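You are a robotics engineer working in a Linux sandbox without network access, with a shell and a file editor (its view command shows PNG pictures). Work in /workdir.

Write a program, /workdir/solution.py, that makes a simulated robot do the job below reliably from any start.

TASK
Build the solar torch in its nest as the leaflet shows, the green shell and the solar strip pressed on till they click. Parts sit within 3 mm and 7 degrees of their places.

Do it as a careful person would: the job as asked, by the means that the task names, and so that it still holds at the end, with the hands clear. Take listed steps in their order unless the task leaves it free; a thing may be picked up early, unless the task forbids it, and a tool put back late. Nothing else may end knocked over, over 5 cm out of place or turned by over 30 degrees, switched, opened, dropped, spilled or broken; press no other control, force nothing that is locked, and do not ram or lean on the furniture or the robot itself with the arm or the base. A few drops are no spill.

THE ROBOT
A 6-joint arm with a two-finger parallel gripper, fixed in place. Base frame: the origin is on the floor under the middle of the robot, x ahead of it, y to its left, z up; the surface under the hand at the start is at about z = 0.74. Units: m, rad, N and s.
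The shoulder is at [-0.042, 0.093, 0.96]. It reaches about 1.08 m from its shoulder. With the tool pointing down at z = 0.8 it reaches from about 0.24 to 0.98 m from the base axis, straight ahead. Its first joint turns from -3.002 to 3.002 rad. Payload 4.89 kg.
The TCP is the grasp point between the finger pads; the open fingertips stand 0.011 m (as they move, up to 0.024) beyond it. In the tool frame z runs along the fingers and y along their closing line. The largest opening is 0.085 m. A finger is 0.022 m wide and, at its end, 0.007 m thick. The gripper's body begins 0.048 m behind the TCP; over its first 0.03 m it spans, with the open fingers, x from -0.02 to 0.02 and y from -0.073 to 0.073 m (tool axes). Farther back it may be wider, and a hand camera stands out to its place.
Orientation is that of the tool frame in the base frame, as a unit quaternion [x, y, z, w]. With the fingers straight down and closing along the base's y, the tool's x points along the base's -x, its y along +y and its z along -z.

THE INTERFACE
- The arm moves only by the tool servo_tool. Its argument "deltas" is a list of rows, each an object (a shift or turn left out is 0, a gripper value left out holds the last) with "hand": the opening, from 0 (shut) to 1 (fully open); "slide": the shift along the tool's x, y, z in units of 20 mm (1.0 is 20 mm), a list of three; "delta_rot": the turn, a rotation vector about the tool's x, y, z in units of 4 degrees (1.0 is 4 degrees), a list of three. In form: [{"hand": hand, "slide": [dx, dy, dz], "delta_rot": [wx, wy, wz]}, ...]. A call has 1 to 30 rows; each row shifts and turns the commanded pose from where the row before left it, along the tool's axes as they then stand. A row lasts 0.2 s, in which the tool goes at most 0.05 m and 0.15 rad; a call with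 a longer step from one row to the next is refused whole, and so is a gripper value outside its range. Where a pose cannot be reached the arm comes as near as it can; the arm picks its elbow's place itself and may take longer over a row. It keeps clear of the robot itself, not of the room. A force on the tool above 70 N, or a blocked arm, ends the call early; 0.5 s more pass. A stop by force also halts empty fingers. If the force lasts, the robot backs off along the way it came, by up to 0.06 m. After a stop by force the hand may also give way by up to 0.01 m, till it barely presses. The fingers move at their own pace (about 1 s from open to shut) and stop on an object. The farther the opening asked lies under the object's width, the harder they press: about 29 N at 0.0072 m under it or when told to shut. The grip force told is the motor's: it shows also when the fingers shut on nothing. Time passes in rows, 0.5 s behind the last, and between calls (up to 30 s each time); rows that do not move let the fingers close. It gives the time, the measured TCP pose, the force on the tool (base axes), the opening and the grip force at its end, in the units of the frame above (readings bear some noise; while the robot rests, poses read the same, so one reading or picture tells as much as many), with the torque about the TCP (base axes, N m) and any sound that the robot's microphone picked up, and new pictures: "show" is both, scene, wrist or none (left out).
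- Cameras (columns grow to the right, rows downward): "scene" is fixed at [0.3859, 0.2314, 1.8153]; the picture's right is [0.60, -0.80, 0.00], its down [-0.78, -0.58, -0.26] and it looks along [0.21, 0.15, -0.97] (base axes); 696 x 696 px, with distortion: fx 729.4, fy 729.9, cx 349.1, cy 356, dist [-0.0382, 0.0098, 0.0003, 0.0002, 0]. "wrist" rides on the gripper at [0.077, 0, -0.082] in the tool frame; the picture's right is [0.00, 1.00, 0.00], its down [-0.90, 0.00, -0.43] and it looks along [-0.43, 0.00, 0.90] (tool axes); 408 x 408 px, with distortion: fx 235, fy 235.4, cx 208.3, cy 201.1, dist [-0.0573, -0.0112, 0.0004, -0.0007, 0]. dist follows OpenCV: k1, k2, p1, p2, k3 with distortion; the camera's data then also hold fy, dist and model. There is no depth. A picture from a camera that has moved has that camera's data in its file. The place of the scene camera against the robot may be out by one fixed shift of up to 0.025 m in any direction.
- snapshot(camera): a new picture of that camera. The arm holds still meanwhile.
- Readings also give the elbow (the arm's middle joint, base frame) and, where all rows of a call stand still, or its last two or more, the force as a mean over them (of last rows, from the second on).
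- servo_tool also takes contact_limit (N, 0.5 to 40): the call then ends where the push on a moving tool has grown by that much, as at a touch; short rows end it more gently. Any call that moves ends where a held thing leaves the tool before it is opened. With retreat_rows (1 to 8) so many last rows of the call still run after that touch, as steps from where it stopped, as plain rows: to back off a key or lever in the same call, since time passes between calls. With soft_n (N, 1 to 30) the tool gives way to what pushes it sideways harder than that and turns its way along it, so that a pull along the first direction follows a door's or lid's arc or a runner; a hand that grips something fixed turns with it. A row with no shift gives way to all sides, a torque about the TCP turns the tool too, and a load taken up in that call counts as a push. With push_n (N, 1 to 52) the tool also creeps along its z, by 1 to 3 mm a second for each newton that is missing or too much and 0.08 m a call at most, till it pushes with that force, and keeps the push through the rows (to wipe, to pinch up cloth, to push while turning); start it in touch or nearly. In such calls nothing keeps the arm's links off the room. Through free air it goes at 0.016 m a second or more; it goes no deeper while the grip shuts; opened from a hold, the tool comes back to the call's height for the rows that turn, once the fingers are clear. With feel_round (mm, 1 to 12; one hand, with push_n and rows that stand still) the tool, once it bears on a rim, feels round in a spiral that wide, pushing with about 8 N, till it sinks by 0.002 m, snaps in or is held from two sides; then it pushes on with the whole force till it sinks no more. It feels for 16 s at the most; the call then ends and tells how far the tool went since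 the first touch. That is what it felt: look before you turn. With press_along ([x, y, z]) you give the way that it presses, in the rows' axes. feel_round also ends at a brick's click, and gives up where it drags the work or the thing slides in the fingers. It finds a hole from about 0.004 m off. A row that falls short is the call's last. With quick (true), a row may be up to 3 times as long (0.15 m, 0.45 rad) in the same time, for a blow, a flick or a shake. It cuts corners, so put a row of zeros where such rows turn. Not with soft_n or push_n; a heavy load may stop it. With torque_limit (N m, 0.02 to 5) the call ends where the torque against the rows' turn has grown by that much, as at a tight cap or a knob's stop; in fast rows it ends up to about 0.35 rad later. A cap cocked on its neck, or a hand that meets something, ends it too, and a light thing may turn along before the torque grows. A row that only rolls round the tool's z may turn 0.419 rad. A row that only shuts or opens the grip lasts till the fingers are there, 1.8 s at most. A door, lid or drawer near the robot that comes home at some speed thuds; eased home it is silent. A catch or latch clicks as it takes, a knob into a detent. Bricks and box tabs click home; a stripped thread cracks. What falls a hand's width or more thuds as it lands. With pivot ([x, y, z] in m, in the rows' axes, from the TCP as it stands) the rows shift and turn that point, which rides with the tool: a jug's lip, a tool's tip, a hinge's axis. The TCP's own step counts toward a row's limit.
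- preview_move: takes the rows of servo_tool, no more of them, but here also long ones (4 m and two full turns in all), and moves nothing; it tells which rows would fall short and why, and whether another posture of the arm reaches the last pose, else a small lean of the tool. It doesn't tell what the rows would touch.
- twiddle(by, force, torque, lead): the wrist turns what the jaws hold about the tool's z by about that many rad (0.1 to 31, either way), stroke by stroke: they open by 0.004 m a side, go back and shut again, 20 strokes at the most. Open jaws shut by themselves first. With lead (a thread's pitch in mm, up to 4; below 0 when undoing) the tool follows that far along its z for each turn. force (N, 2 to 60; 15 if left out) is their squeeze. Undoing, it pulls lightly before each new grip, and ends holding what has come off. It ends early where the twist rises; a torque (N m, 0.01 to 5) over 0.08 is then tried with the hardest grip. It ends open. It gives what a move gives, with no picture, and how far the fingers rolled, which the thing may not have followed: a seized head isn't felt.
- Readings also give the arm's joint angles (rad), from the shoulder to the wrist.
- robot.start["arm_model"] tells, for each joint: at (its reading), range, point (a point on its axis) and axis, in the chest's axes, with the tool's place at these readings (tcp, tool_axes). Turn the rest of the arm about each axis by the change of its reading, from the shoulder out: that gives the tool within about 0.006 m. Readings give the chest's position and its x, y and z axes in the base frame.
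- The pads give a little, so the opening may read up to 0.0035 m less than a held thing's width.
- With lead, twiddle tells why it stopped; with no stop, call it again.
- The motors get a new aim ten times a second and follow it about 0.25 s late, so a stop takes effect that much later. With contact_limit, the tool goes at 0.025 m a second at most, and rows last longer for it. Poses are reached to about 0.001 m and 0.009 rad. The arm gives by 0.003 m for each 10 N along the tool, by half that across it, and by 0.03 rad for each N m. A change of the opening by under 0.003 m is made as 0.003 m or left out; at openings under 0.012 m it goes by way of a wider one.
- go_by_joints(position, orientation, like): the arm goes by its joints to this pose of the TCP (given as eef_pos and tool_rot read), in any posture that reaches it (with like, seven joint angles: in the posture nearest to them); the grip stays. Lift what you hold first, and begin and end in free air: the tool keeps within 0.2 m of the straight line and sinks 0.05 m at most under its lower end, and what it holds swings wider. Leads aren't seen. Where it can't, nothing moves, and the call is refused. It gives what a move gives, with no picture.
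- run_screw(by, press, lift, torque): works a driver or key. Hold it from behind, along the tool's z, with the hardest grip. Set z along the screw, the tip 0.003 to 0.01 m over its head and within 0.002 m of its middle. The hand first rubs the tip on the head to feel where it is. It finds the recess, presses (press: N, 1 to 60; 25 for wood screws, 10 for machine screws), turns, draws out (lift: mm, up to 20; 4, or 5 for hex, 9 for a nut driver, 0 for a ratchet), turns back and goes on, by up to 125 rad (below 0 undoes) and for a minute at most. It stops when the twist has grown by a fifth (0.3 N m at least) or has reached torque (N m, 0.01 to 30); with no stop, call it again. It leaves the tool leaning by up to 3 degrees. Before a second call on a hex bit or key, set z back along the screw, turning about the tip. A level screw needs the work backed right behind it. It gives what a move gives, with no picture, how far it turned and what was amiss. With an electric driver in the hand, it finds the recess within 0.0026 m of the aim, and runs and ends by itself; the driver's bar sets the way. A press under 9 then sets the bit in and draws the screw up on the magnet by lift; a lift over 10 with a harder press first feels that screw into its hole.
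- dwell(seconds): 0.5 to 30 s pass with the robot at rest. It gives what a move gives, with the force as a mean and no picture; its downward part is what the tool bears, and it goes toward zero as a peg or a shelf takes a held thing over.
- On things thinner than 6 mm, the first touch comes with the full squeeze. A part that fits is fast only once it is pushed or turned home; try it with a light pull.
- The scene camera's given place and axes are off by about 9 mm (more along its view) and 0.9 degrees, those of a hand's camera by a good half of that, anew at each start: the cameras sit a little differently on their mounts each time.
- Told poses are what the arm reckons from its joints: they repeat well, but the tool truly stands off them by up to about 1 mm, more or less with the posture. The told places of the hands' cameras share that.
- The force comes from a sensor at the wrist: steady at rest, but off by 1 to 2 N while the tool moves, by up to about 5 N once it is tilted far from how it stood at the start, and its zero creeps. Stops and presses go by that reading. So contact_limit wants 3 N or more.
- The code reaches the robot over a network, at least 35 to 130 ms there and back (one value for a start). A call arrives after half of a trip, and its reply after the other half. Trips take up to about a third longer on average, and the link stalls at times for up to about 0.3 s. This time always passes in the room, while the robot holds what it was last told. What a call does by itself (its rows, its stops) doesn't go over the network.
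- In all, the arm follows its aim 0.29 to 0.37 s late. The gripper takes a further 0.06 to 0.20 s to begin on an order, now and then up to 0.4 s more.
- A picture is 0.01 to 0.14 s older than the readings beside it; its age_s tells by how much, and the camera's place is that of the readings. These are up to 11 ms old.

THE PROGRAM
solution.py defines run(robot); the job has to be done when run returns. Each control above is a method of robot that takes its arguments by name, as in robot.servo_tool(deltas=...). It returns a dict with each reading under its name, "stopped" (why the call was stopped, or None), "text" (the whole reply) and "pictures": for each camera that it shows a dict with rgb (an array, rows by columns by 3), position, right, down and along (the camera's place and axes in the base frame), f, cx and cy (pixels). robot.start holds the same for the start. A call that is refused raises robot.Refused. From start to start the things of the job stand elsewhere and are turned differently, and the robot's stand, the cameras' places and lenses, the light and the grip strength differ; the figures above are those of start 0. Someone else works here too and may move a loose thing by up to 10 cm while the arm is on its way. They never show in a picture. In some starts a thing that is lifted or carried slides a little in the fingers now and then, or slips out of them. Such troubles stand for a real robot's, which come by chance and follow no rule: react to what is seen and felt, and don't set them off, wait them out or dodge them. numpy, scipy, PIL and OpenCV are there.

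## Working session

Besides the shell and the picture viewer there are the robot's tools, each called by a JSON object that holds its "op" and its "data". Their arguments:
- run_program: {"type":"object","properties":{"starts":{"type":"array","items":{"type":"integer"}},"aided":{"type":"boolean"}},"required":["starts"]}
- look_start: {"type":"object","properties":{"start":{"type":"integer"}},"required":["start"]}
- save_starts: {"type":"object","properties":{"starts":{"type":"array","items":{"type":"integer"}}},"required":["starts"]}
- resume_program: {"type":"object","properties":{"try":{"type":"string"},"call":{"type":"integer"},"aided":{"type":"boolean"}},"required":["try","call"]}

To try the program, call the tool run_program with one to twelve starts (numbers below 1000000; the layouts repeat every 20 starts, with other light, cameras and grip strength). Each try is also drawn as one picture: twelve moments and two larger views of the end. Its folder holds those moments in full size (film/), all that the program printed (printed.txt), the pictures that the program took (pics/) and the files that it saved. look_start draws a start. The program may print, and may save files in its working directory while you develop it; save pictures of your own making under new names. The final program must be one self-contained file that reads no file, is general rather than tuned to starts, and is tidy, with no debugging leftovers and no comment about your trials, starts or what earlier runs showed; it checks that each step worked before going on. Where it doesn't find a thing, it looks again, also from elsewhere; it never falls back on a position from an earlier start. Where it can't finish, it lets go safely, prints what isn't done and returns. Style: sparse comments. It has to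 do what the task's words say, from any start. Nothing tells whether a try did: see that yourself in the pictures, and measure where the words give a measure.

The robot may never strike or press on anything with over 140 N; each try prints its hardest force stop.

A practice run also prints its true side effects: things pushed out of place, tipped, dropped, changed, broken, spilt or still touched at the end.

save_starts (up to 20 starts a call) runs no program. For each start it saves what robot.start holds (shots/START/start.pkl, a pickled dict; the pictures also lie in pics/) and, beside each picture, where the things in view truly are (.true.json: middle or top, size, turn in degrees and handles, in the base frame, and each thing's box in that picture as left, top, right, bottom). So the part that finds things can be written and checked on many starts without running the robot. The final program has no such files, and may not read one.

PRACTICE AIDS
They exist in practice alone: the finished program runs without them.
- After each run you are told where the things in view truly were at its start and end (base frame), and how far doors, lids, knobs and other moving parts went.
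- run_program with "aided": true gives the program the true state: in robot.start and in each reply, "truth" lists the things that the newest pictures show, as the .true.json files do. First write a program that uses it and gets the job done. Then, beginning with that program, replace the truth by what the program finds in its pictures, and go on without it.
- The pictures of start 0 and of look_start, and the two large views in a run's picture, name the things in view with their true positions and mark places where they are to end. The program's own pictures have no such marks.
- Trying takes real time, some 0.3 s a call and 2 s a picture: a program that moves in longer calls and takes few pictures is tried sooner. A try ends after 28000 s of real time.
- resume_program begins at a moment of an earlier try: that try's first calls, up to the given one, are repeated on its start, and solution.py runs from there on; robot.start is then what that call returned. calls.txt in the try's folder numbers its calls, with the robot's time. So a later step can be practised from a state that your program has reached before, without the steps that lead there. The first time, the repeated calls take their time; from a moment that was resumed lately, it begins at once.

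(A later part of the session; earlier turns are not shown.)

```bash
cd /workdir; cat src/a_geometry.py src/b_shapes.py
```

```text
"""Builds the solar torch in its nest.

Everything is found by matching shape models to pictures of the wrist camera, which is calibrated
on the fingers and the nest first. Poses are 4 x 4 matrices in metres; shapes are given in mm.
"""
from dataclasses import dataclass, field
from functools import lru_cache
from itertools import product

import cv2
import numpy as np
from scipy.spatial import ConvexHull
from scipy.spatial.transform import Rotation

MM = 0.001
DEG = np.pi / 180
X, Y, Z = np.eye(3)


# ---------------------------------------------------------------- poses

def frame(shift=(0, 0, 0), turn=(0, 0, 0)):
    pose = np.eye(4)
    pose[:3, :3] = cv2.Rodrigues(np.array(turn, float))[0]
    pose[:3, 3] = shift
    return pose


def flat(position, yaw):
    return frame(position, yaw * Z)


def from_axes(position, y, z):
    pose = frame(position)
    pose[:3, :3] = np.array([np.cross(y, z), y, z]).T
    return pose


def inv(pose):
    out = np.eye(4)
    out[:3, :3] = pose[:3, :3].T
    out[:3, 3] = -pose[:3, :3].T @ pose[:3, 3]
    return out


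def apply(pose, points):
    return np.asarray(points) @ pose[:3, :3].T + pose[:3, 3]


def moved(pose, shift=(0, 0, 0), turn=(0, 0, 0)):
    """The pose shifted, and turned about its own origin, along the base's axes."""
    out = frame(pose[:3, 3] + shift, turn)
    out[:3, :3] = out[:3, :3] @ pose[:3, :3]
    return out


def turn_of(pose):
    return Rotation.from_matrix(pose[:3, :3]).as_rotvec()


def yaw_of(pose):
    return np.arctan2(pose[1, 0], pose[0, 0])


def apart(a, b):
    """Distance and angle between two poses."""
    return np.linalg.norm(a[:3, 3] - b[:3, 3]), np.linalg.norm(turn_of(inv(a) @ b))


def unit(v):
    return v / (np.linalg.norm(v, axis=-1, keepdims=True) + 1e-12)


# ---------------------------------------------------------------- shapes

TABLE, DARK, PALE, RED, YELLOW, GREEN, BOARD, WOOD, NAVY, GLASS, PAPER, ANY = range(12)
PLAIN, HOLLOW, BLANK, SHINY = range(4)


class Model:
    """Convex solids as (points, colour, kind) and lines as (points, normal of their surface).

    A hollow solid shows only its round outline and hides none of the lines; a blank one shows no edges;
    a shiny one mirrors the bench, so its edges count less.
    """

    def __init__(self, solids, lines=()):
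        points, ends, normals, planes, owners, self.solids = [], [], [], [], [], []
        count = 0
        for corners, colour, kind in solids:
            corners = np.array(corners, float) * MM
            hull = ConvexHull(corners)
            faces = hull.equations
            planes.append(faces[np.unique(faces.round(5), axis=0, return_index=True)[1]])
            self.solids.append(slice(count, count + len(corners)))
            for i, k in product(range(len(faces)), range(3)):
                j = hull.neighbors[i, k]
                pair = faces[[i, j], :3]
                cut = kind == HOLLOW and max(np.abs(pair[:, 0]).max(), pair[:, 2].max()) > 0.9999
                if i < j and pair[0] @ pair[1] < 0.9999 and kind != BLANK and not cut:
                    ends.append(np.delete(hull.simplices[i], k) + count)
                    normals.append(pair)
                    owners.append(kind)
            points.append(corners)
            count += len(corners)
        for path, normal in lines:
            for i in range(count, count + len(path) - 1):
                ends.append((i, i + 1))
                normals.append((normal, normal))
                owners.append(PLAIN)
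            points.append(np.array(path, float) * MM)
            count += len(path)
        self.points = np.vstack(points)
        self.ends = np.array(ends, int).reshape(-1, 2)
        self.normals = np.array(normals, float).reshape(-1, 2, 3)
        bend = (self.normals[:, 0] * self.normals[:, 1]).sum(1)
        self.outer, self.worth = np.array(owners) == HOLLOW, np.where(np.array(owners) == SHINY, 0.3, 1)
        self.sharp = ((bend < 0.6) | (bend > 0.99995)) & ~self.outer
        self.colours = np.array([colour for _, colour, _ in solids])
        self.hollow = np.array([kind == HOLLOW for _, _, kind in solids])
        self.planes = np.vstack(planes)
        self.first = np.cumsum([0] + [len(p) for p in planes[:-1]])
        self.low, self.high = self.points.min(0), self.points.max(0)
        self.middle = (self.low + self.high) / 2
        self.radius = np.linalg.norm(self.points - self.middle, axis=1).max()

    def cast(self, eye, points, grow=-0.12 * MM):
        """At which share of the way from the eye to each point each solid is entered; inf if never."""
        height = self.planes[:, :3] @ eye + self.planes[:, 3] - grow
        rate = (points - eye) @ self.planes[:, :3].T
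        rate[np.abs(rate) < 1e-12] = 1e-12
        share = -height / rate
        enter = np.maximum.reduceat(np.where(rate < 0, share, -np.inf), self.first, axis=1)
        leave = np.minimum.reduceat(np.where(rate > 0, share, np.inf), self.first, axis=1)
        return np.where((enter < leave) & (leave > 0), enter, np.inf)

    def hits(self, pose, eye, points, grow=0.0):
        """The first such share and the colour met there, with the model at a pose."""
        eye, points = apply(inv(pose), eye), apply(inv(pose), points)
        near = np.linalg.norm(np.cross(unit(points - eye), self.middle - eye), axis=1) < self.radius + abs(grow)
        share, colour = np.full(len(points), np.inf), np.zeros(len(points), int)
        for chunk in np.array_split(np.flatnonzero(near), near.sum() // 4000 + 1):
            shares = self.cast(eye, points[chunk], grow)
            share[chunk], colour[chunk] = shares.min(1), self.colours[shares.argmin(1)]
        return share, colour

    def distances(self, points):
        """The signed distances of the points from the model, or a little less."""
        return np.maximum.reduceat(points @ self.planes[:, :3].T + self.planes[:, 3], self.first, axis=1).min(1)

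    def distance(self, points, far=0.03):
        return self.distances(points[((points > self.low - far) & (points < self.high + far)).all(1)]).min(initial=far)

    def outline(self, eye, step):
        """Points on the edges seen from the eye, step radians apart, with the edges' directions and worth."""
        a, b = self.points[self.ends[:, 0]], self.points[self.ends[:, 1]]
        facing = (self.normals * unit(eye - (a + b) / 2)[:, None]).sum(2)
        seen = (facing[:, 0] * facing[:, 1] < 0) | (self.sharp & (facing.max(1) > 0.05))
        steps = np.linalg.norm(unit(a - eye) - unit(b - eye), axis=1) / step
        counts = np.where(seen & (steps > 0.4), np.ceil(steps), 0).astype(int)
        edge = np.repeat(np.arange(len(counts)), counts)
        share = (np.arange(len(edge)) - np.repeat(np.cumsum(counts) - counts, counts) + 0.5) / counts[edge]
        points = a[edge] + (b - a)[edge] * share[:, None]
        free = ~((self.cast(eye, points) < 1) & (self.outer[edge, None] | ~self.hollow)).any(1)
        return points[free], unit(b - a)[edge[free]], self.worth[edge[free]]

    @lru_cache(None)
    def skin(self, step):
        """Points along all the edges."""
        a, b = self.points[self.ends[:, 0]], self.points[self.ends[:, 1]]
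        points = np.vstack([np.linspace(p, q, int(np.linalg.norm(q - p) / step) + 2) for p, q in zip(a, b)])
        return points[np.unique(np.floor(points / step * 2), axis=0, return_index=True)[1]]


def box(x0, x1, y0, y1, z0, z1):
    return list(product((x0, x1), (y0, y1), (z0, z1)))


def prism(axis, outline, a, b):
    return [np.insert(np.array(p, float), axis, t) for p in outline for t in (a, b)]


def turned(*profile, sides=24):
    """A round body about x, from (x, radius) pairs."""
    return [(x, r * np.cos(a), r * np.sin(a)) for x, r in profile for a in np.arange(sides) * 2 * np.pi / sides]


def arch(side, power, *profile):
    """Half a body above (side 1) or below z = 0, from (x, half width, height) sections."""
    angles = np.linspace(0, np.pi, 15)
    across = np.sign(np.cos(angles)) * np.abs(np.cos(angles)) ** (2 / power)
    up = np.abs(np.sin(angles).round(9)) ** (2 / power)
    return [(x, w * u, side * h * v) for x, w, h in profile for u, v in zip(across, up)]


def line(z, *path):
    return [(x, y, z) for x, y in path], Z


def loop(x0, x1, y0, y1, z):
    return line(z, (x0, y0), (x1, y0), (x1, y1), (x0, y1), (x0, y0))


def circle(x, y, z, radius):
    return line(z, *[(x + radius * np.cos(a), y + radius * np.sin(a)) for a in np.linspace(0, 2 * np.pi, 11)])


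def shell(side, colour, kind):
    body = arch(side, 3.9, (-84, 17.2, 13.4), (-82.8, 19.8, 16), (-80, 21, 17.1), (50, 21, 17.1))
    head = arch(side, 2, (34, 19, 14), (49, 25.2, 25), (55, 27, 27), (63, 28.1, 28.1), (73.8, 28.1, 28.1))
    bezel = arch(side, 2, (70, 26.1, 26.1), (84.2, 26.1, 26.1))
    return [(points, colour, kind) for points in (body, head, bezel)]


def lower_shell():
    rim = [(-84, 0), (-84, 17), (-82.8, 19.8), (-80, 21), (34, 21), (39, 21.7), (44, 23.1), (49, 25.1), (54, 26.7),
           (59, 27.7), (64, 28.1), (74, 28.1), (74.5, 26.2), (84.2, 26.2), (84.2, 20.6), (80.7, 20.6), (80.7, 23.7),
           (77, 23.7), (77, 20.5), (75, 20.5), (75, 23), (69.8, 23), (69.8, 25.5)]
    solids = shell(-1, YELLOW, HOLLOW)
    lines = [loop(22.5, 41, -8.3, 8.3, -4), loop(24.2, 39.4, -6.5, 6.5, -4), loop(43.2, 45.2, -12, 12, -2.6)]
    lines += [loop(x - 1, x + 1, y, 17, -2.9) for x, y in ((-56.9, -17), (-8.8, -17), (-2.8, -5), (16.2, -5))]
    for s in (1, -1):
        solids.append((box(-80, 34, s * 18.7, s * 20, -8, 0), YELLOW, BLANK))
        lines += [line(0, *[(x, s * y) for x, y in rim]), line(0, (-81, 0), (-81, s * 18.55), (34, s * 18.55)),
                  loop(46.8, 50.9, s * 8.4, s * 20.8, 0)]
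        lines += [line(0, (x - 1.1, s * 18), (x - 1.1, s * 13.4), (x + 1.1, s * 13.4), (x + 1.1, s * 18))
                  for x in (-69.8, -61.7, -47.8, -17.8)]
    return Model(solids, lines)


def upper_shell():
    pads = [(box(-11.5, 31.5, s * 19, s * 22, 2, 11), ANY, BLANK) for s in (1, -1)]
    rim = (box(-58, 35, -14.5, 14.5, 10, 18.2), GREEN, BLANK)
    return Model(shell(1, GREEN, PLAIN) + pads + [rim], [loop(-56.5, 33.7, -13.3, 13.3, 18.3)])


def nest():
    def post(inner, outer, top):
        return [(inner, 8), (outer, 8), (outer, top), (inner + 2.3 * np.sign(inner), top), (inner, top - 2.3)]

    solids = [box(-112, 112, -50, 50, 0, 8), box(60, 72, -12, 12, 8, 12.1)]
    solids += [prism(1, post(s * 85, s * 95, 31.5), -12, 12) for s in (1, -1)]
    for a, b in ((-74, -58), (2, 18)):
        solids += [box(a, b, -21.35, 21.35, 8, 23.3)] + [prism(0, post(s * 21.35, s * 33, 35.4), a, b) for s in (1, -1)]
    return Model([(points, PALE, PLAIN) for points in solids])


def rack():
    shown = [box(-125, 125, -35, 35, 0, 7.8)] + [box(-90 + s * 1.3, -90 + s * 7.6, -20, 20, 7.8, 16.5) for s in (1, -1)]
    shown += [box(x - 3, x + 3, -20, 20, 7.8, 18) for x in (39.5, 103)]
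    cradle = [box(-40, -34, -13, 13, 7.8, 23), box(-18, -10, -18, 18, 7.8, 12)]
    return Model([(points, WOOD, PLAIN) for points in shown] + [(points, WOOD, BLANK) for points in cradle])


def pin_block():
    solids = [(box(-7, 7, -13, 13, 0, 20.8), PALE, PLAIN), (box(-15, -7, -10.4, 10.4, 0, 1.7), PALE, PLAIN)]
    solids += [(box(-14.5, -7, s * 5.4, s * 7.2, 4.9, 11.1), ANY, PLAIN) for s in (1, -1)]
    return Model(solids, [loop(-0.9, 4.05, s * 4.8, s * 7.8, 20.9) for s in (1, -1)])


def battery():
    solids = [(box(-22.2, 12.2, -12.9, 12.9, 0, 22), DARK, BLANK), (box(12.2, 22.2, -12.9, 12.9, 0, 21.5), DARK, BLANK),
              (box(12.2, 22.2, -12.9, 12.9, 21.5, 22), RED, BLANK), (box(-22.2, 22.2, -12.9, 12.9, 0, 22), ANY, SHINY)]
    return Model(solids, [line(22, (12.2, -12.9), (12.2, 12.9)), loop(-22.2, 22.2, -12.9, 12.9, 22)])


def circuit_board():
    outline = [(u * (7.8 - dx), 0.85 + v * (5 - dy)) for u, v in product((1, -1), repeat=2) for dx, dy in ((1.2, 0), (0, 1.2))]
    solids = [(box(-13.5, 13.5, -13, 13, 0, 1.7), BOARD, PLAIN), (prism(2, outline, 1.7, 13.6), RED, PLAIN),
              (box(-3, 3, -10.6, -8.4, 1.7, 3), WOOD, PLAIN)]
    solids += [(box(x - 1.7, x + 1.7, 8.2, 10.8, 1.7, 3), DARK, BLANK) for x in (-9, -3, 3, 9)]
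    return Model(solids, [circle(s * 9.55, -9.1, 1.7, 2.1) for s in (1, -1)])


def switch():
    solids = [(box(-6.9, 6.9, -5.95, 5.95, 0, 12.9), ANY, SHINY), (box(-6.9, 6.9, -5.95, 5.95, 12.9, 19.5), DARK, PLAIN)]
    return Model(solids, [loop(x - 0.6, x + 0.6, -1.3, 1.3, 21.2) for x in (-4.4, 0, 4.4)])


def lamp_cup():
    pieces = [turned((-14, 8), (-7.4, 8), sides=16), turned((-7.4, 8.3), (2.1, 15.6), (11.5, 20.5)), turned((11.5, 22.6), (14, 22.6))]
    return Model([(points, GLASS, PLAIN) for points in pieces])


def leaflet():
    return Model([(prism(0, [(0, 0), (149, 265), (193, 0)], -210, 210), PAPER, PLAIN)])


def corner(left, back):
    return Model([(box(left - 900, left, -900, 900, 0, 900), ANY, BLANK), (box(-900, 900, back, back + 900, 0, 900), ANY, BLANK)])


def tip(gap):
    """How far the fingertips stand beyond the TCP."""
    return np.interp(gap / MM, [0, 9, 17, 30, 42, 51, 68.5, 85.3], [24.1, 24.5, 24.4, 23.5, 22.3, 20.9, 17, 11]) * MM


def pad(gap, side):
    end, inner = tip(gap) / MM, gap / MM / 2
    outline = [(s * x, end - z) for s in (1, -1) for x, z in ((8, 0), (11, 3), (11, 37.5))]
    return prism(1, outline, side * inner, side * (inner + 6.65))


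def finger_pads(gap):
    end, inner = tip(gap) / MM, gap / MM / 2
    solids, lines = [], []
    for s in (1, -1):
        solids += [(pad(gap, s), DARK, PLAIN), (box(-13, 13, s * (inner + 6.7), s * 75, -60, end - 6), DARK, BLANK)]
        lines.append(([(11, s * (inner + 1.5), end - z) for z in (3, 37.5)], X))
    return Model(solids, lines)


@lru_cache(None)
def gripper(gap_mm):
    """The fingers and the palm, in the tool's frame."""
    end, inner = tip(gap_mm * MM) / MM, gap_mm / 2
    solids = [box(-20, 20, -73, 73, -78, -48), box(-36, 36, -36, 36, -78, -66)]
    for s in (1, -1):
        back = [(8, 3, 7, end - 5), (10, 3, 12, end - 13), (12, 3, 15, end - 38)]
        link = [(15, inner + 4, inner + 21, end - 35), (20, 0.45 * inner + 2, 64 + 0.2 * inner, -50)]
        solids += [pad(gap_mm * MM, s),
                   [p for x, a, b, z in back for p in box(-x, x, s * (inner + a), s * (inner + b), z, z)],
                   [p for x, a, b, z in link for p in box(-x, x, s * a, s * b, z, z)]]
    return Model([(points, DARK, PLAIN) for points in solids])


@lru_cache(None)
def hand_points(gap_mm):
    """Points on the gripper, its camera and the wrist."""
    bulk = [box(30, 97, -24, 24, -120, -68), box(-62, 40, -40, 40, -160, -95), box(-55, 55, -55, 55, -300, -160)]
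    pads = Model([(pad(gap_mm * MM, s), DARK, PLAIN) for s in (1, -1)])
    return np.vstack([pads.skin(3 * MM), gripper(gap_mm).skin(9 * MM), Model([(p, DARK, PLAIN) for p in bulk]).skin(0.025)])
```

```bash
cd /workdir; cat src/c_things.py
```

```text
# ---------------------------------------------------------------- things

@dataclass
class WayIn:
    """Heights in mm over a part's place: where it can first catch, how high it may come to rest, and how low
    the fingertips may go; ahead is how far it swerves towards the head just before the end."""

    lead: float
    slack: float
    floor: float = -99.0
    ahead: float = 0.0


@dataclass(eq=False)
class Thing:
    """Lengths in mm.

    ups: the directions that can point up when it lies on a top, the usual one first.
    seat: its place in the torch, from the middle of the plane where the shells meet.
    grips: (x, y, height of the fingertips, turn, width) from above, the best first.
    holds: (middle, closing axis, width) for taking it from any side.
    symmetry: HALF if a half turn about z changes nothing, ROUND if no turn about x does.
    """

    name: str
    model: Model
    ups: tuple = (Z,)
    seat: tuple = None
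    way_in: WayIn = None
    grips: tuple = ()
    holds: tuple = ()
    symmetry: int = 0
    pose: np.ndarray = None
    refuted: list = field(default_factory=list)

    @property
    def middle(self):
        return apply(self.pose, self.model.middle)

    @property
    def foot(self):
        """The point of the top that bears it, under its middle."""
        return np.r_[self.middle[:2], apply(self.pose, self.model.points)[:, 2].min()]

    def resting(self, up, yaw, point):
        """Its pose with that direction up and its middle over a point of the top that bears it."""
        up = unit(np.array(up, float))
        pose = frame(turn=yaw * Z) @ inv(from_axes((0, 0, 0), unit(np.cross(up, X if abs(up[0]) < 0.8 else -Z)), up))
        pose[:3, 3] = point - apply(pose, self.model.middle) * (1, 1, 0) - (self.model.points @ up).min() * Z
        return pose

    def looks_like(self, pose, all_round=False):
        """The poses that can't be told from this one; of a round thing that lies, those with y level."""
        if self.symmetry == HALF:
            return [pose, pose @ frame(turn=np.pi * Z)]
        if self.symmetry != ROUND:
            return [pose]
        axis = pose[:3, 0]
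        sides = [flat(Z, yaw * DEG)[:3, 1] for yaw in range(0, 360, 30)] if abs(axis[2]) > 0.95 else [np.cross(Z, axis)]
        poses = [from_axes(pose[:3, 3], unit(y - axis * (axis @ y)), unit(np.cross(axis, y))) for y in sides]
        return poses + [p @ frame(turn=np.pi * X) for p in poses if all_round]

    def like(self, pose, wanted):
        """Of the poses that look the same, the one nearest to the wanted one."""
        if self.symmetry == ROUND:
            axis = pose[:3, 0] * (-1 if self.model.high[0] < 3 * MM and pose[:3, 0] @ wanted[:3, 0] < 0 else 1)
            y = unit(wanted[:3, 1] - axis * (axis @ wanted[:3, 1]) + np.cross(wanted[:3, 2], axis))
            return from_axes(pose[:3, 3], y, np.cross(axis, y))
        if self.symmetry == HALF and pose[:3, 0] @ wanted[:3, 0] < 0:
            return pose @ frame(turn=np.pi * Z)
        return pose


HALF, ROUND = 1, 2
PARTING = 39.9 * MM
RACK_PLACES = {"lamp cup": (-27, 0, 30.7), "lens": (-90, 0, 30.5), "solar strip": (75, 0, 18)}


def make_parts():
    """The parts in the leaflet's order."""
    return [
        Thing("lower shell", lower_shell(), [(0.077, 0, 1), -Z], (0, 0, 0), WayIn(14, 5),
              [(x, 0, z, 0, 42) for z in (-14, -9) for x in (-12, -22, -34, -44)],
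              [((x, 0, -6), Y, 42) for x in (0, 20, -25, -55)]),
        Thing("pin block", pin_block(), [Z, -X, Y, -Y, -Z, (1, 0, 0.8)], (-65.5, 0, -13), WayIn(13, 5.7, 13.7),
              [(0, 0, z, 0, 26) for z in (10.5, 14, 16.5)],
              [((0, 0, 10.5), Y, 26), ((0, 0, 16), X, 14), ((0, 0, 10.4), Z, 21)]),
        Thing("battery", battery(), [Z, Y, -Y, -Z, X, -X], (-32.85, 0, -13), WayIn(13, 5.7, 13.7),
              [(x, 0, z, 0, 26) for z in (10.5, 14, 17) for x in (0, -9, 9)],
              [((0, 0, 11), Y, 26), ((0, 0, 11), X, 45), ((0, 0, 11), Z, 22)]),
        Thing("circuit board", circuit_board(), [Z, -Z, (0, 1, -0.65), (0, -1, -0.55), (1, 0, -0.5), (-1, 0, -0.5)],
              (6.7, 0, -2.9), WayIn(5.5, 3.4, 3.7), [(0, 0.85, z, 0, 10) for z in (5, 8)],
              [((0, 0.85, 9), Y, 10), ((0, 0.85, 9), X, 15.6), ((0, 0, 1), Y, 26), ((0, 0, 1), X, 27), ((0, 0.85, 6.8), Z, 13.6)]),
        Thing("switch", switch(), [Z, Y, X, -Z], (31.8, 0, -13), WayIn(10, 4.8, 13.7),
              [(0, 0, z, 0, 12) for z in (13, 15.5)],
              [((0, 0, 10), Y, 12), ((0, 0, 10), X, 14), ((0, 0, 10), Z, 20)], HALF),
        Thing("lamp cup", lamp_cup(), [(0.57, 0, 1), -X, X], (60.3, 0, -0.4), WayIn(11, 2.5, 0.9, 1.4),
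              [(12.7, 0, z, 0, 45) for z in (-1, 2.5)],
              [((12.7, 0, 0), Y, 45), ((-10.7, 0, 0), Y, 16)], ROUND),
        Thing("lens", Model([(turned((-1.1, 22.4), (1.1, 22.4)), GLASS, PLAIN)]), [X], (78.85, 0, -1.2), WayIn(11, 5, 24.2),
              [(0, 0, z, 90, 2.3) for z in (15.5,)], [((0, 0, 0), Y, 45)], ROUND),
        Thing("green shell", upper_shell(), [Z, (-0.077, 0, -1)], (0, 0, 0), WayIn(7, 3.9, -4),
              [(x, 0, z, 0, 42) for z in (1.5, 5) for x in (-10, 8, -26, -42)],
              [((x, 0, 6), Y, 42) for x in (0, 20, -25, -55)]),
        Thing("solar strip", Model([(box(-43.7, 43.7, -12.4, 12.4, 0, 2.8), NAVY, PLAIN)]), [Z], (-11.4, 0, 18.6), WayIn(3.7, 2.9, 0.7),
              [(x, 0, z, 0, 25) for z in (-1, 0.5, 1.2) for x in (0, -10, 10)],
              [((x, 0, 1.4), Y, 25) for x in (0, -15, 15)], HALF),
    ]
```

```bash
cd /workdir; cat src/d_vision.py
```

```text
# ---------------------------------------------------------------- vision

# Mean and spread of each colour: log brightness against the table's, red - green, yellow - blue.
PALETTE = np.array([
    [(0.0, -0.22, -0.29), (0.5, 0.06, 0.075)],
    [(-0.7, 0.0, -0.02), (0.36, 0.07, 0.09)],
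    [(0.3, 0.03, 0.05), (0.36, 0.055, 0.075)],
    [(-0.25, 0.8, 0.5), (0.45, 0.3, 0.19)],
    [(-0.2, 0.28, 1.08), (0.5, 0.13, 0.27)],
    [(-0.15, -1.25, 0.75), (0.4, 0.35, 0.24)],
    [(-0.6, -0.46, 0.13), (0.4, 0.19, 0.13)],
    [(0.1, 0.24, 0.41), (0.4, 0.07, 0.1)],
    [(-1.15, -0.05, -0.33), (0.3, 0.1, 0.27)],
    [(0.25, -0.02, -0.01), (0.25, 0.1, 0.14)],
    [(0.1, 0.05, 0.3), (0.6, 0.15, 0.3)],
], np.float32)


class View:
    """A picture of the wrist camera, with the hand's pose and opening."""

    def __init__(self, picture, tool, gap, mount):
        self.tool, self.gap, self.mount = tool, gap, mount
        rgb = np.asarray(picture["rgb"], np.float32)
        self.size = np.array(rgb.shape[1::-1])
        self.focal = np.array([picture["f"], picture.get("fy", picture["f"])])
        self.centre = np.array([picture["cx"], picture["cy"]])
        self.dist = np.array(picture.get("dist", np.zeros(5)), float)
        mix = np.array([[1 / 3, 1 / 3, 1 / 3], [1, -1, 0], [0.5, 0.5, -1]], np.float32)
        self.image = rgb @ mix.T * np.float32([1, 0.7, 0.8])
        tones = cv2.GaussianBlur(rgb, (0, 0), 0.7) @ mix.T
        level = tones[..., :1] + 10
        tones = np.dstack([np.log(level), tones[..., 1:] / level])
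        table = (np.abs(tones[..., 1:] - PALETTE[TABLE, 0, 1:]) < 0.11).all(2)
        if table.sum() > 500:
            usual = np.median(tones[table], axis=0)
            tones -= usual - PALETTE[TABLE, 0]
            share = cv2.blur(np.float32(table), (121, 121))
            tones[..., 0] -= 0.7 * cv2.blur(tones[..., 0] * table, (121, 121)) / (share + 0.05)
        else:
            tones[..., 0] -= np.median(tones[..., 0])
        self.tones = tones

    @property
    def pose(self):
        return self.tool @ self.mount

    @property
    def eye(self):
        return self.pose[:3, 3]

    def project(self, points):
        """Pixels of points in the camera's frame."""
        x, y = (points[:, :2] / np.maximum(points[:, 2:], 1e-4)).T
        k1, k2, p1, p2, k3 = self.dist
        r = np.minimum(x * x + y * y, 2.2)
        gain = 1 + r * (k1 + r * (k2 + r * k3))
        return self.centre + self.focal * np.stack([x * gain + 2 * p1 * x * y + p2 * (r + 2 * x * x),
                                                    y * gain + p1 * (r + 2 * y * y) + 2 * p2 * x * y], 1)

    def inside(self, pixels):
        return ((pixels > 3) & (pixels < self.size - 4)).all(1)

    def masked(self, points, margin):
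        """Which points are behind the gripper."""
        return gripper(round(self.gap / MM)).hits(self.tool, self.eye, points, margin)[0] < 1

    def sees(self, point):
        return self.inside(self.project(apply(inv(self.pose), [point])))[0] and not self.masked([point], 3 * MM)[0]


def camera_pose(picture):
    return from_axes(picture["position"], unit(np.array(picture["down"])), unit(np.array(picture["along"])))


def sample(image, pixels):
    pixels = np.asarray(pixels, np.float32)
    return cv2.remap(image, pixels[..., 0], pixels[..., 1], cv2.INTER_CUBIC, borderMode=cv2.BORDER_REPLICATE)


class Edges:
    """A model's visible edges, each point paired with an edge of the picture within reach (pixels)."""

    SPACING = 2.0

    def __init__(self, view, model, seen, reach, hidden):
        self.view = view
        points, directions, worth = model.outline(inv(seen)[:3, 3], self.SPACING / view.focal[0])
        local = apply(seen, points)
        pixels = view.project(local)
        keep = view.inside(pixels) & (local[:, 2] > 0.02) & ~hidden(apply(view.pose, local))
        self.points, pixels = points[keep], pixels[keep]
        along = unit(view.project(apply(seen, self.points + 1e-4 * directions[keep])) - pixels)
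        self.normals = along @ np.array([[0, 1], [-1, 0]])
        self.targets, self.weights, self.clear = pixels, np.zeros(len(pixels)), np.zeros(len(pixels))
        if len(pixels) == 0:
            return
        across = np.abs(self.normals @ pixels.T - (self.normals * pixels).sum(1, keepdims=True))
        beside = np.abs(along @ pixels.T - (along * pixels).sum(1, keepdims=True)) < 0.6 * self.SPACING
        self.clear = worth[keep] * np.interp(np.where(beside & (across > 0.35), across, 99).min(1), [1.6, 3.2], [0.1, 1])
        steps = np.arange(-np.ceil(reach) - 1.5, np.ceil(reach) + 1.6, 0.5)
        path = pixels[:, None] + self.normals[:, None] * steps[:, None]
        profile = sum(sample(view.image, path + along[:, None] * t) for t in (-0.9, 0, 0.9)) / 3
        slope = np.linalg.norm(profile[:, 3:] - profile[:, :-3], axis=2) / 1.5
        where, inner = (steps[3:] + steps[:-3]) / 2, slope[:, 1:-1]
        peaks = (inner >= slope[:, :-2]) & (inner > slope[:, 2:])
        appeal = peaks * np.sqrt(inner) * np.exp(-0.5 * (where[1:-1] / (0.7 * reach)) ** 2)
        peak, rows = appeal.argmax(1) + 1, np.arange(len(pixels))
        left, top, right = (slope[rows, peak + i] for i in (-1, 0, 1))
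        offset = where[peak] + 0.25 * np.clip((left - right) / np.minimum(left - 2 * top + right, -1e-6), -1, 1)
        self.targets = pixels + self.normals * offset[:, None]
        self.weights = self.clear * (appeal.max(1) > 0) * np.interp(top, [2.5, 6, 14], [0, 0.6, 1])

    def errors(self, seen):
        return ((self.view.project(apply(seen, self.points)) - self.targets) * self.normals).sum(1)


def solve(terms, spread, reaches):
    """The unknowns that lay the models on the pictures' edges, and the share of edges that then match.

    A term is (view, model, its pose in the camera's frame as a function of the unknowns, test for hidden points).
    """
    spread = np.array(spread, float)
    x = np.zeros(len(spread))
    for reach in reaches:
        matches = [(Edges(view, model, seen(x), reach, hidden), seen) for view, model, seen, hidden in terms]
        for _ in range(2):
            hessian, gradient = np.diag(spread ** -2), x / spread ** 2
            for edges, seen in matches:
                error = edges.errors(seen(x))
                slopes = np.array([edges.errors(seen(x + step)) - error for step in 1e-6 * np.eye(len(x))]) / 1e-6
                weight = edges.weights / (1 + (error / (0.35 * reach)) ** 2) ** 2
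                hessian, gradient = hessian + slopes * weight @ slopes.T, gradient + slopes @ (weight * error)
            x = x - np.linalg.solve(hessian, gradient)
    matched = sum(edges.weights @ np.exp(-0.5 * (edges.errors(seen(x)) / 0.6) ** 2) for edges, seen in matches)
    return x, matched / (sum(edges.clear.sum() for edges, _ in matches) + 5)


def best(found):
    return max(found, key=lambda item: item[0], default=(-1, None))


def nothing(points):
    return np.zeros(len(points), bool)


def hidden_by(view, others):
    def hidden(points):
        out = view.masked(points, 0.7 * MM)
        for other in others:
            out |= other.model.hits(other.pose, view.eye, points, -2 * MM * other.model.hollow.any())[0] < 0.995
        return out

    return hidden


def fit(model, views, pose, others, shift, turn, reaches=(4, 3, 2, 1.5), axes=np.eye(3)):
    """Refines a pose by edges; shift (mm) and turn (degrees) tell how far off it may be along the axes."""
    centre = frame(model.middle)

    def placed(x):
        return moved(pose @ centre, axes @ x[:3], axes @ x[3:]) @ inv(centre)

    terms = [(v, model, lambda x, back=inv(v.pose): back @ placed(x), hidden_by(v, others)) for v in views]
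    x, quality = solve(terms, np.r_[np.multiply(shift, MM), np.multiply(turn, DEG)], reaches)
    return placed(x), quality


class Plan:
    """Pictures laid on a level plane, with the evidence for each colour against what is known to be there."""

    def __init__(self, views, centre, half, step, others):
        self.eye, self.centre, self.step = views[0].eye, np.array(centre, float), step
        self.half = int(np.ceil(half / step))
        side = np.arange(-self.half, self.half + 1) * step
        shape = (len(side), len(side))
        self.points = (self.centre + side[None, :, None] * X + side[:, None, None] * Y).reshape(-1, 3)
        sums = np.zeros((len(self.points), ANY + 2), np.float32)
        for view in views:
            pixels = view.project(apply(inv(view.pose), self.points))
            cells = np.flatnonzero(view.inside(pixels))
            cells = cells[~view.masked(self.points[cells], 1.5 * MM)]
            depth, behind = np.full(len(cells), np.inf), np.full(len(cells), TABLE)
            for other in others:
                share, colour = other.model.hits(other.pose, view.eye, self.points[cells], 0.5 * step)
                share = np.maximum(share, 1.001 * other.model.hollow.any())
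                behind, depth = np.where(share < depth, colour, behind), np.minimum(share, depth)
            free = (depth > 1) & (behind != ANY)
            tones = sample(view.tones, pixels.reshape(*shape, 2)).reshape(-1, 1, 3)[cells[free]]
            likeness = np.exp(-0.4 * (((tones - PALETTE[:, 0]) / PALETTE[:, 1]) ** 2).sum(2))
            known = likeness[np.arange(len(tones)), behind[free]][:, None]
            floor = np.maximum(known, 0.06)
            sums[cells[free]] += np.c_[(likeness - floor) / (likeness + floor), np.clip(1 - known / 0.12, 0, 1), np.ones(len(tones))]
        means = (sums / np.maximum(sums[:, -1:], 1)).reshape(*shape, -1)
        self.evidence, self.stray = means[..., :ANY], means[..., ANY]
        self.bare = (means[..., -1] > 0) & (self.stray < 0.1)

    def point(self, column, row):
        return self.centre + np.array([column - self.half, row - self.half, 0]) * self.step

    def own(self, model):
        return self.evidence[..., np.setdiff1d(model.colours, ANY)].max(2).clip(0)

    def paint(self, model, pose, half):
        """The model's colours on the middle of the plane, and -1 beside it."""
        points = apply(pose, model.points)
        rays = points - self.eye
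        spots = self.eye + rays * ((self.centre[2] - self.eye[2]) / np.minimum(rays[:, 2:], -0.02))
        spots = np.int32(((spots - self.centre)[:, :2] / self.step + half) * 16)
        canvas = np.full((2 * half + 1,) * 2, -1, np.int16)
        order = [-np.linalg.norm(rays[solid].mean(0)) if model.colours[i] != ANY else -9 for i, solid in enumerate(model.solids)]
        order[0] = min(order[0], -8) if model.colours[0] == BOARD and pose[2, 2] > 0.5 else order[0]
        for i in np.argsort(order):
            cv2.fillConvexPoly(canvas, cv2.convexHull(spots[model.solids[i]]), int(model.colours[i]), cv2.LINE_8, 4)
        return canvas

    def scores(self, model, pose, half, odd):
        """How well the model explains the plane at each shift, less what is odd round it; and its area."""
        canvas = self.paint(model, pose, half)
        body = np.uint8(canvas >= 0)
        ring = np.float32(cv2.dilate(body, np.ones((7, 7))) > cv2.dilate(body, np.ones((3, 3))))
        total = -cv2.matchTemplate(odd, ring, cv2.TM_CCORR)
        for colour in np.setdiff1d(model.colours, ANY):
            total += cv2.matchTemplate(np.ascontiguousarray(self.evidence[..., colour]), np.float32(canvas == colour), cv2.TM_CCORR)
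        return total, ((canvas >= 0) & (canvas != ANY)).sum()


def match_colours(thing, views, poses, reach, others, cells=16):
    """Slides each pose about by up to reach; gives (gain in m2, share of the thing that matches, pose), best first."""
    model = thing.model
    step, half = model.radius / cells, int(1.5 * cells) + 3
    centre = np.mean([apply(pose, model.middle) for pose in poses], axis=0)
    plans = [Plan([view], centre, reach + half * step, step, others) for view in views]
    odds = [0.6 * plan.own(model) + 0.4 * plan.stray for plan in plans]
    found = []
    for pose in poses:
        total, area = (sum(a) for a in zip(*(plan.scores(model, pose, half, odd) for plan, odd in zip(plans, odds))))
        row, column = np.unravel_index(total.argmax(), total.shape)
        shift = plans[0].point(column + half, row + half) - centre
        found.append((total.max() * step ** 2, total.max() / (area + 1), moved(pose, shift)))
    return sorted(found, key=lambda item: -item[0])


def blobs(thing, plan):
    """The likeliest places for a thing on a plane."""
    own, size = plan.own(thing.model), thing.model.radius / plan.step
    bump = cv2.GaussianBlur(own, (0, 0), 0.4 * size) - 0.8 * cv2.GaussianBlur(np.maximum(own, plan.stray), (0, 0), size)
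    rows, columns = np.nonzero((bump == cv2.dilate(bump, np.ones((int(size) + 2,) * 2))) & (bump > 0.03))
    return [plan.point(columns[i], rows[i]) for i in np.argsort(-bump[rows, columns])]


def find_mount(view):
    """The camera's pose on the hand, roughly, from the fingers in one picture."""
    pads, seen = finger_pads(view.gap), inv(view.mount)
    edges = Edges(view, pads, seen, 1, nothing)
    grey = cv2.GaussianBlur(np.log(view.image[..., 0] + 10), (0, 0), 1.5)
    slope = np.dstack([cv2.Sobel(grey, -1, 1, 0), cv2.Sobel(grey, -1, 0, 1)])

    def contrast(shift):
        pixels = view.project(apply(seen, edges.points) - shift).round().astype(int).clip(0, view.size - 1)
        return np.sqrt(np.abs((slope[pixels[:, 1], pixels[:, 0]] * edges.normals).sum(1))).mean()

    side, deep = np.arange(-19.5, 20, 1.5) * MM, np.arange(-27, 28, 3) * MM
    rough = view.mount @ frame(max(np.array(list(product(side, side, deep))), key=contrast))
    term = (view, pads, lambda x: inv(rough @ frame(x[:3], x[3:])), nothing)
    x, _ = solve([term], [0.005] * 3 + [0.004] * 3, (4, 3, 2, 1.5))
    return rough @ frame(x[:3], x[3:])


def calibrate(thing, views):
    """The camera's pose on the hand and the thing's pose, from the fingers and from views all round the thing."""
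    mount = views[0].mount

    def camera(x):
        return mount @ frame(x[:3], x[3:6])

    def placed(x):
        return moved(thing.pose, x[6:9], x[9:])

    terms = [(v, thing.model, lambda x, v=v: inv(v.tool @ camera(x)) @ placed(x), hidden_by(v, [])) for v in views]
    terms.append((views[0], finger_pads(views[0].gap), lambda x: inv(camera(x)), nothing))
    x, quality = solve(terms, [0.004] * 3 + [0.015] * 3 + [0.005] * 3 + [0.0005, 0.0005, 0.02], (9, 7, 5, 4, 3, 2, 1.5))
    return camera(x), placed(x), quality


def nearest(views, point):
    return sorted(views, key=lambda v: np.linalg.norm(v.eye - point) + (not v.sees(point + 0.01 * Z)))[:3]


def slide(thing, views, pose, others):
    """The best match of colours with a small turn and shift."""
    radius, centre = thing.model.radius, frame(thing.model.middle)
    poses = [moved(pose @ centre, turn=yaw * DEG * Z) @ inv(centre) for yaw in range(-6, 7, 2)]
    return match_colours(thing, views, poses, min(0.4 * radius, 0.02 + 0.1 * radius), others, 22 if radius < 0.04 else 44)[0]


def refine(thing, views, pose, others):
    """Fits a resting thing's place and heading, by colours and then by edges; gives (merit, pose)."""
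    _, share, pose = slide(thing, views, pose, others)
    side = thing.model.radius / MM / 20 + 1.5
    pose, quality = fit(thing.model, views, pose, others, (side, side, 0.5), (0.5, 0.5, 8), (6, 4, 3, 2, 1.5))
    return quality * np.interp(share, [0, 0.15], [0.3, 1]) + share, pose, quality, share


def distinct(thing, matches, count):
    """The first poses of the matches that differ clearly."""
    kept = []
    for _, _, pose in matches:
        gaps = (apart(thing.like(pose, other), other) for other in kept)
        if len(kept) < count and all(turn > 35 * DEG or shift > 0.5 * thing.model.radius for shift, turn in gaps):
            kept.append(pose)
    return kept


def search(thing, views, point, reach, others, ups, tries=2):
    """Poses of the thing resting near the point, with their merits, the best first."""
    poses = [thing.resting(up, yaw * DEG, point) for up in ups for yaw in range(0, 360, 10)]
    kept = distinct(thing, match_colours(thing, views, poses, reach, others), tries)
    return sorted((refine(thing, views, pose, others) for pose in kept), key=lambda item: -item[0])


def cover(thing, views, pose, others):
    """The share of the thing's outline in which its colours show."""
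    step, shown = thing.model.radius / 22, [[0]]
    for view in views:
        plan = Plan([view], apply(pose, thing.model.middle), 36 * step, step, others)
        canvas = plan.paint(thing.model, pose, plan.half)
        rows, columns = np.nonzero((canvas >= 0) & (canvas != ANY))
        shown.append(plan.evidence[rows, columns, canvas[rows, columns]].clip(0))
    return np.concatenate(shown).mean()


def polish(thing, views, pose, others, resting=False, hops=3):
    """Fits close pictures, also from all round the pose, since edges can pair up wrongly; gives (merit, pose)."""
    def attempt(start):
        return fit(thing.model, views, start, others, shift, turn, (3, 2.5, 2, 1.5), axes)[::-1]

    axes, thin = flat(Z, yaw_of(pose))[:3, :3], thing.model.high[2] < 3 * MM
    shift, turn = ((1.5, 1.5, 0.5), (0.5, 0.5, 3)) if resting else ((1.5, 1.5, 1.5), (3, 3, 3))
    turn = np.multiply(turn, (0.02 if thin else 1, 1, 1))
    found = attempt(pose)
    for _ in range(hops):
        better = best(attempt(moved(found[1], step * MM * axis)) for axis in axes.T[:3 - resting] for step in (2.2, -2.2))
        if better[0] < found[0] + 0.02:
            break
        found = better
    quality, pose = found
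    share = cover(thing, views, pose, others)
    return quality * np.interp(share, [0.03, 0.15], [0, 1]) + 0.2 * share, pose, quality, share


def possible(thing, pose, others, top):
    """Whether the thing could lie so without cutting into the bench's top or another thing."""
    points = apply(pose, thing.model.skin(thing.model.radius / 5))
    for other in others:
        local = apply(inv(other.pose), points)
        if other.model.hollow.any():
            depths = other.model.distances(local[local[:, 2] < -5 * MM])
            if depths.min(initial=0) < -2.5 * MM and depths.max() > 0:
                return False
        elif other.model.distance(local, 0.001) < -3.5 * MM:
            return False
    return points[:, 2].min() > top - 3.5 * MM


def propped(thing, pose, others):
    points = apply(pose, thing.model.skin(thing.model.radius / 10))
    return any(other.model.distance(apply(inv(other.pose), points)) < 3 * MM for other in others)


def rummage(thing, views, point, reach, others):
    """Poses of the thing lying anyhow on others, over a point of the bench's top."""
    count = np.arange(0.5, 50)
    height, around = 1 - count / 25, count * 2.39996
    ups = np.c_[np.sqrt(1 - height ** 2)[:, None] * np.c_[np.cos(around), np.sin(around)], height]
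    if thing.symmetry == ROUND:
        ups = [(np.sin(pitch * DEG), 0, np.cos(pitch * DEG)) for pitch in range(-84, 90, 14)]
    elif thing.model.radius > 0.04:
        ups = [(x, y, z) for x, y, z in product((0, 0.25, -0.25), (0, 0.5, -0.5), (1, -1))]
    turns = [thing.resting(up, yaw * DEG, point) for up in ups for yaw in range(0, 360, 20 if thing.model.radius < 0.04 else 8)]
    matches = []
    for height in np.arange(0.01, 0.07, 0.008):
        poses = [moved(pose, point + height * Z - apply(pose, thing.model.middle)) for pose in turns]
        poses = [pose for pose in poses if apply(pose, thing.model.points)[:, 2].min() > point[2] - 0.006]
        if poses:
            matches += [m for m in match_colours(thing, views, poses, reach, others, 11)[:80] if possible(thing, m[2], others, point[2])]
    return distinct(thing, sorted(matches, key=lambda item: -item[0]), 12)


def shortlist(thing, views, poses, others):
    """Fits rough poses in all six ways and polishes the best few; their merit is cut for that freedom."""
    found = [fit(thing.model, views, pose, others, (3, 3, 4), (12, 12, 12), (7, 6, 5, 4, 3, 2, 1.5))[::-1] for pose in poses]
    found = [polish(thing, views, pose, others) for _, pose in sorted(found, key=lambda item: -item[0])[:4]]
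    return [(merit - 0.06, pose, *more) for merit, pose, *more in found if propped(thing, pose, others)]
```

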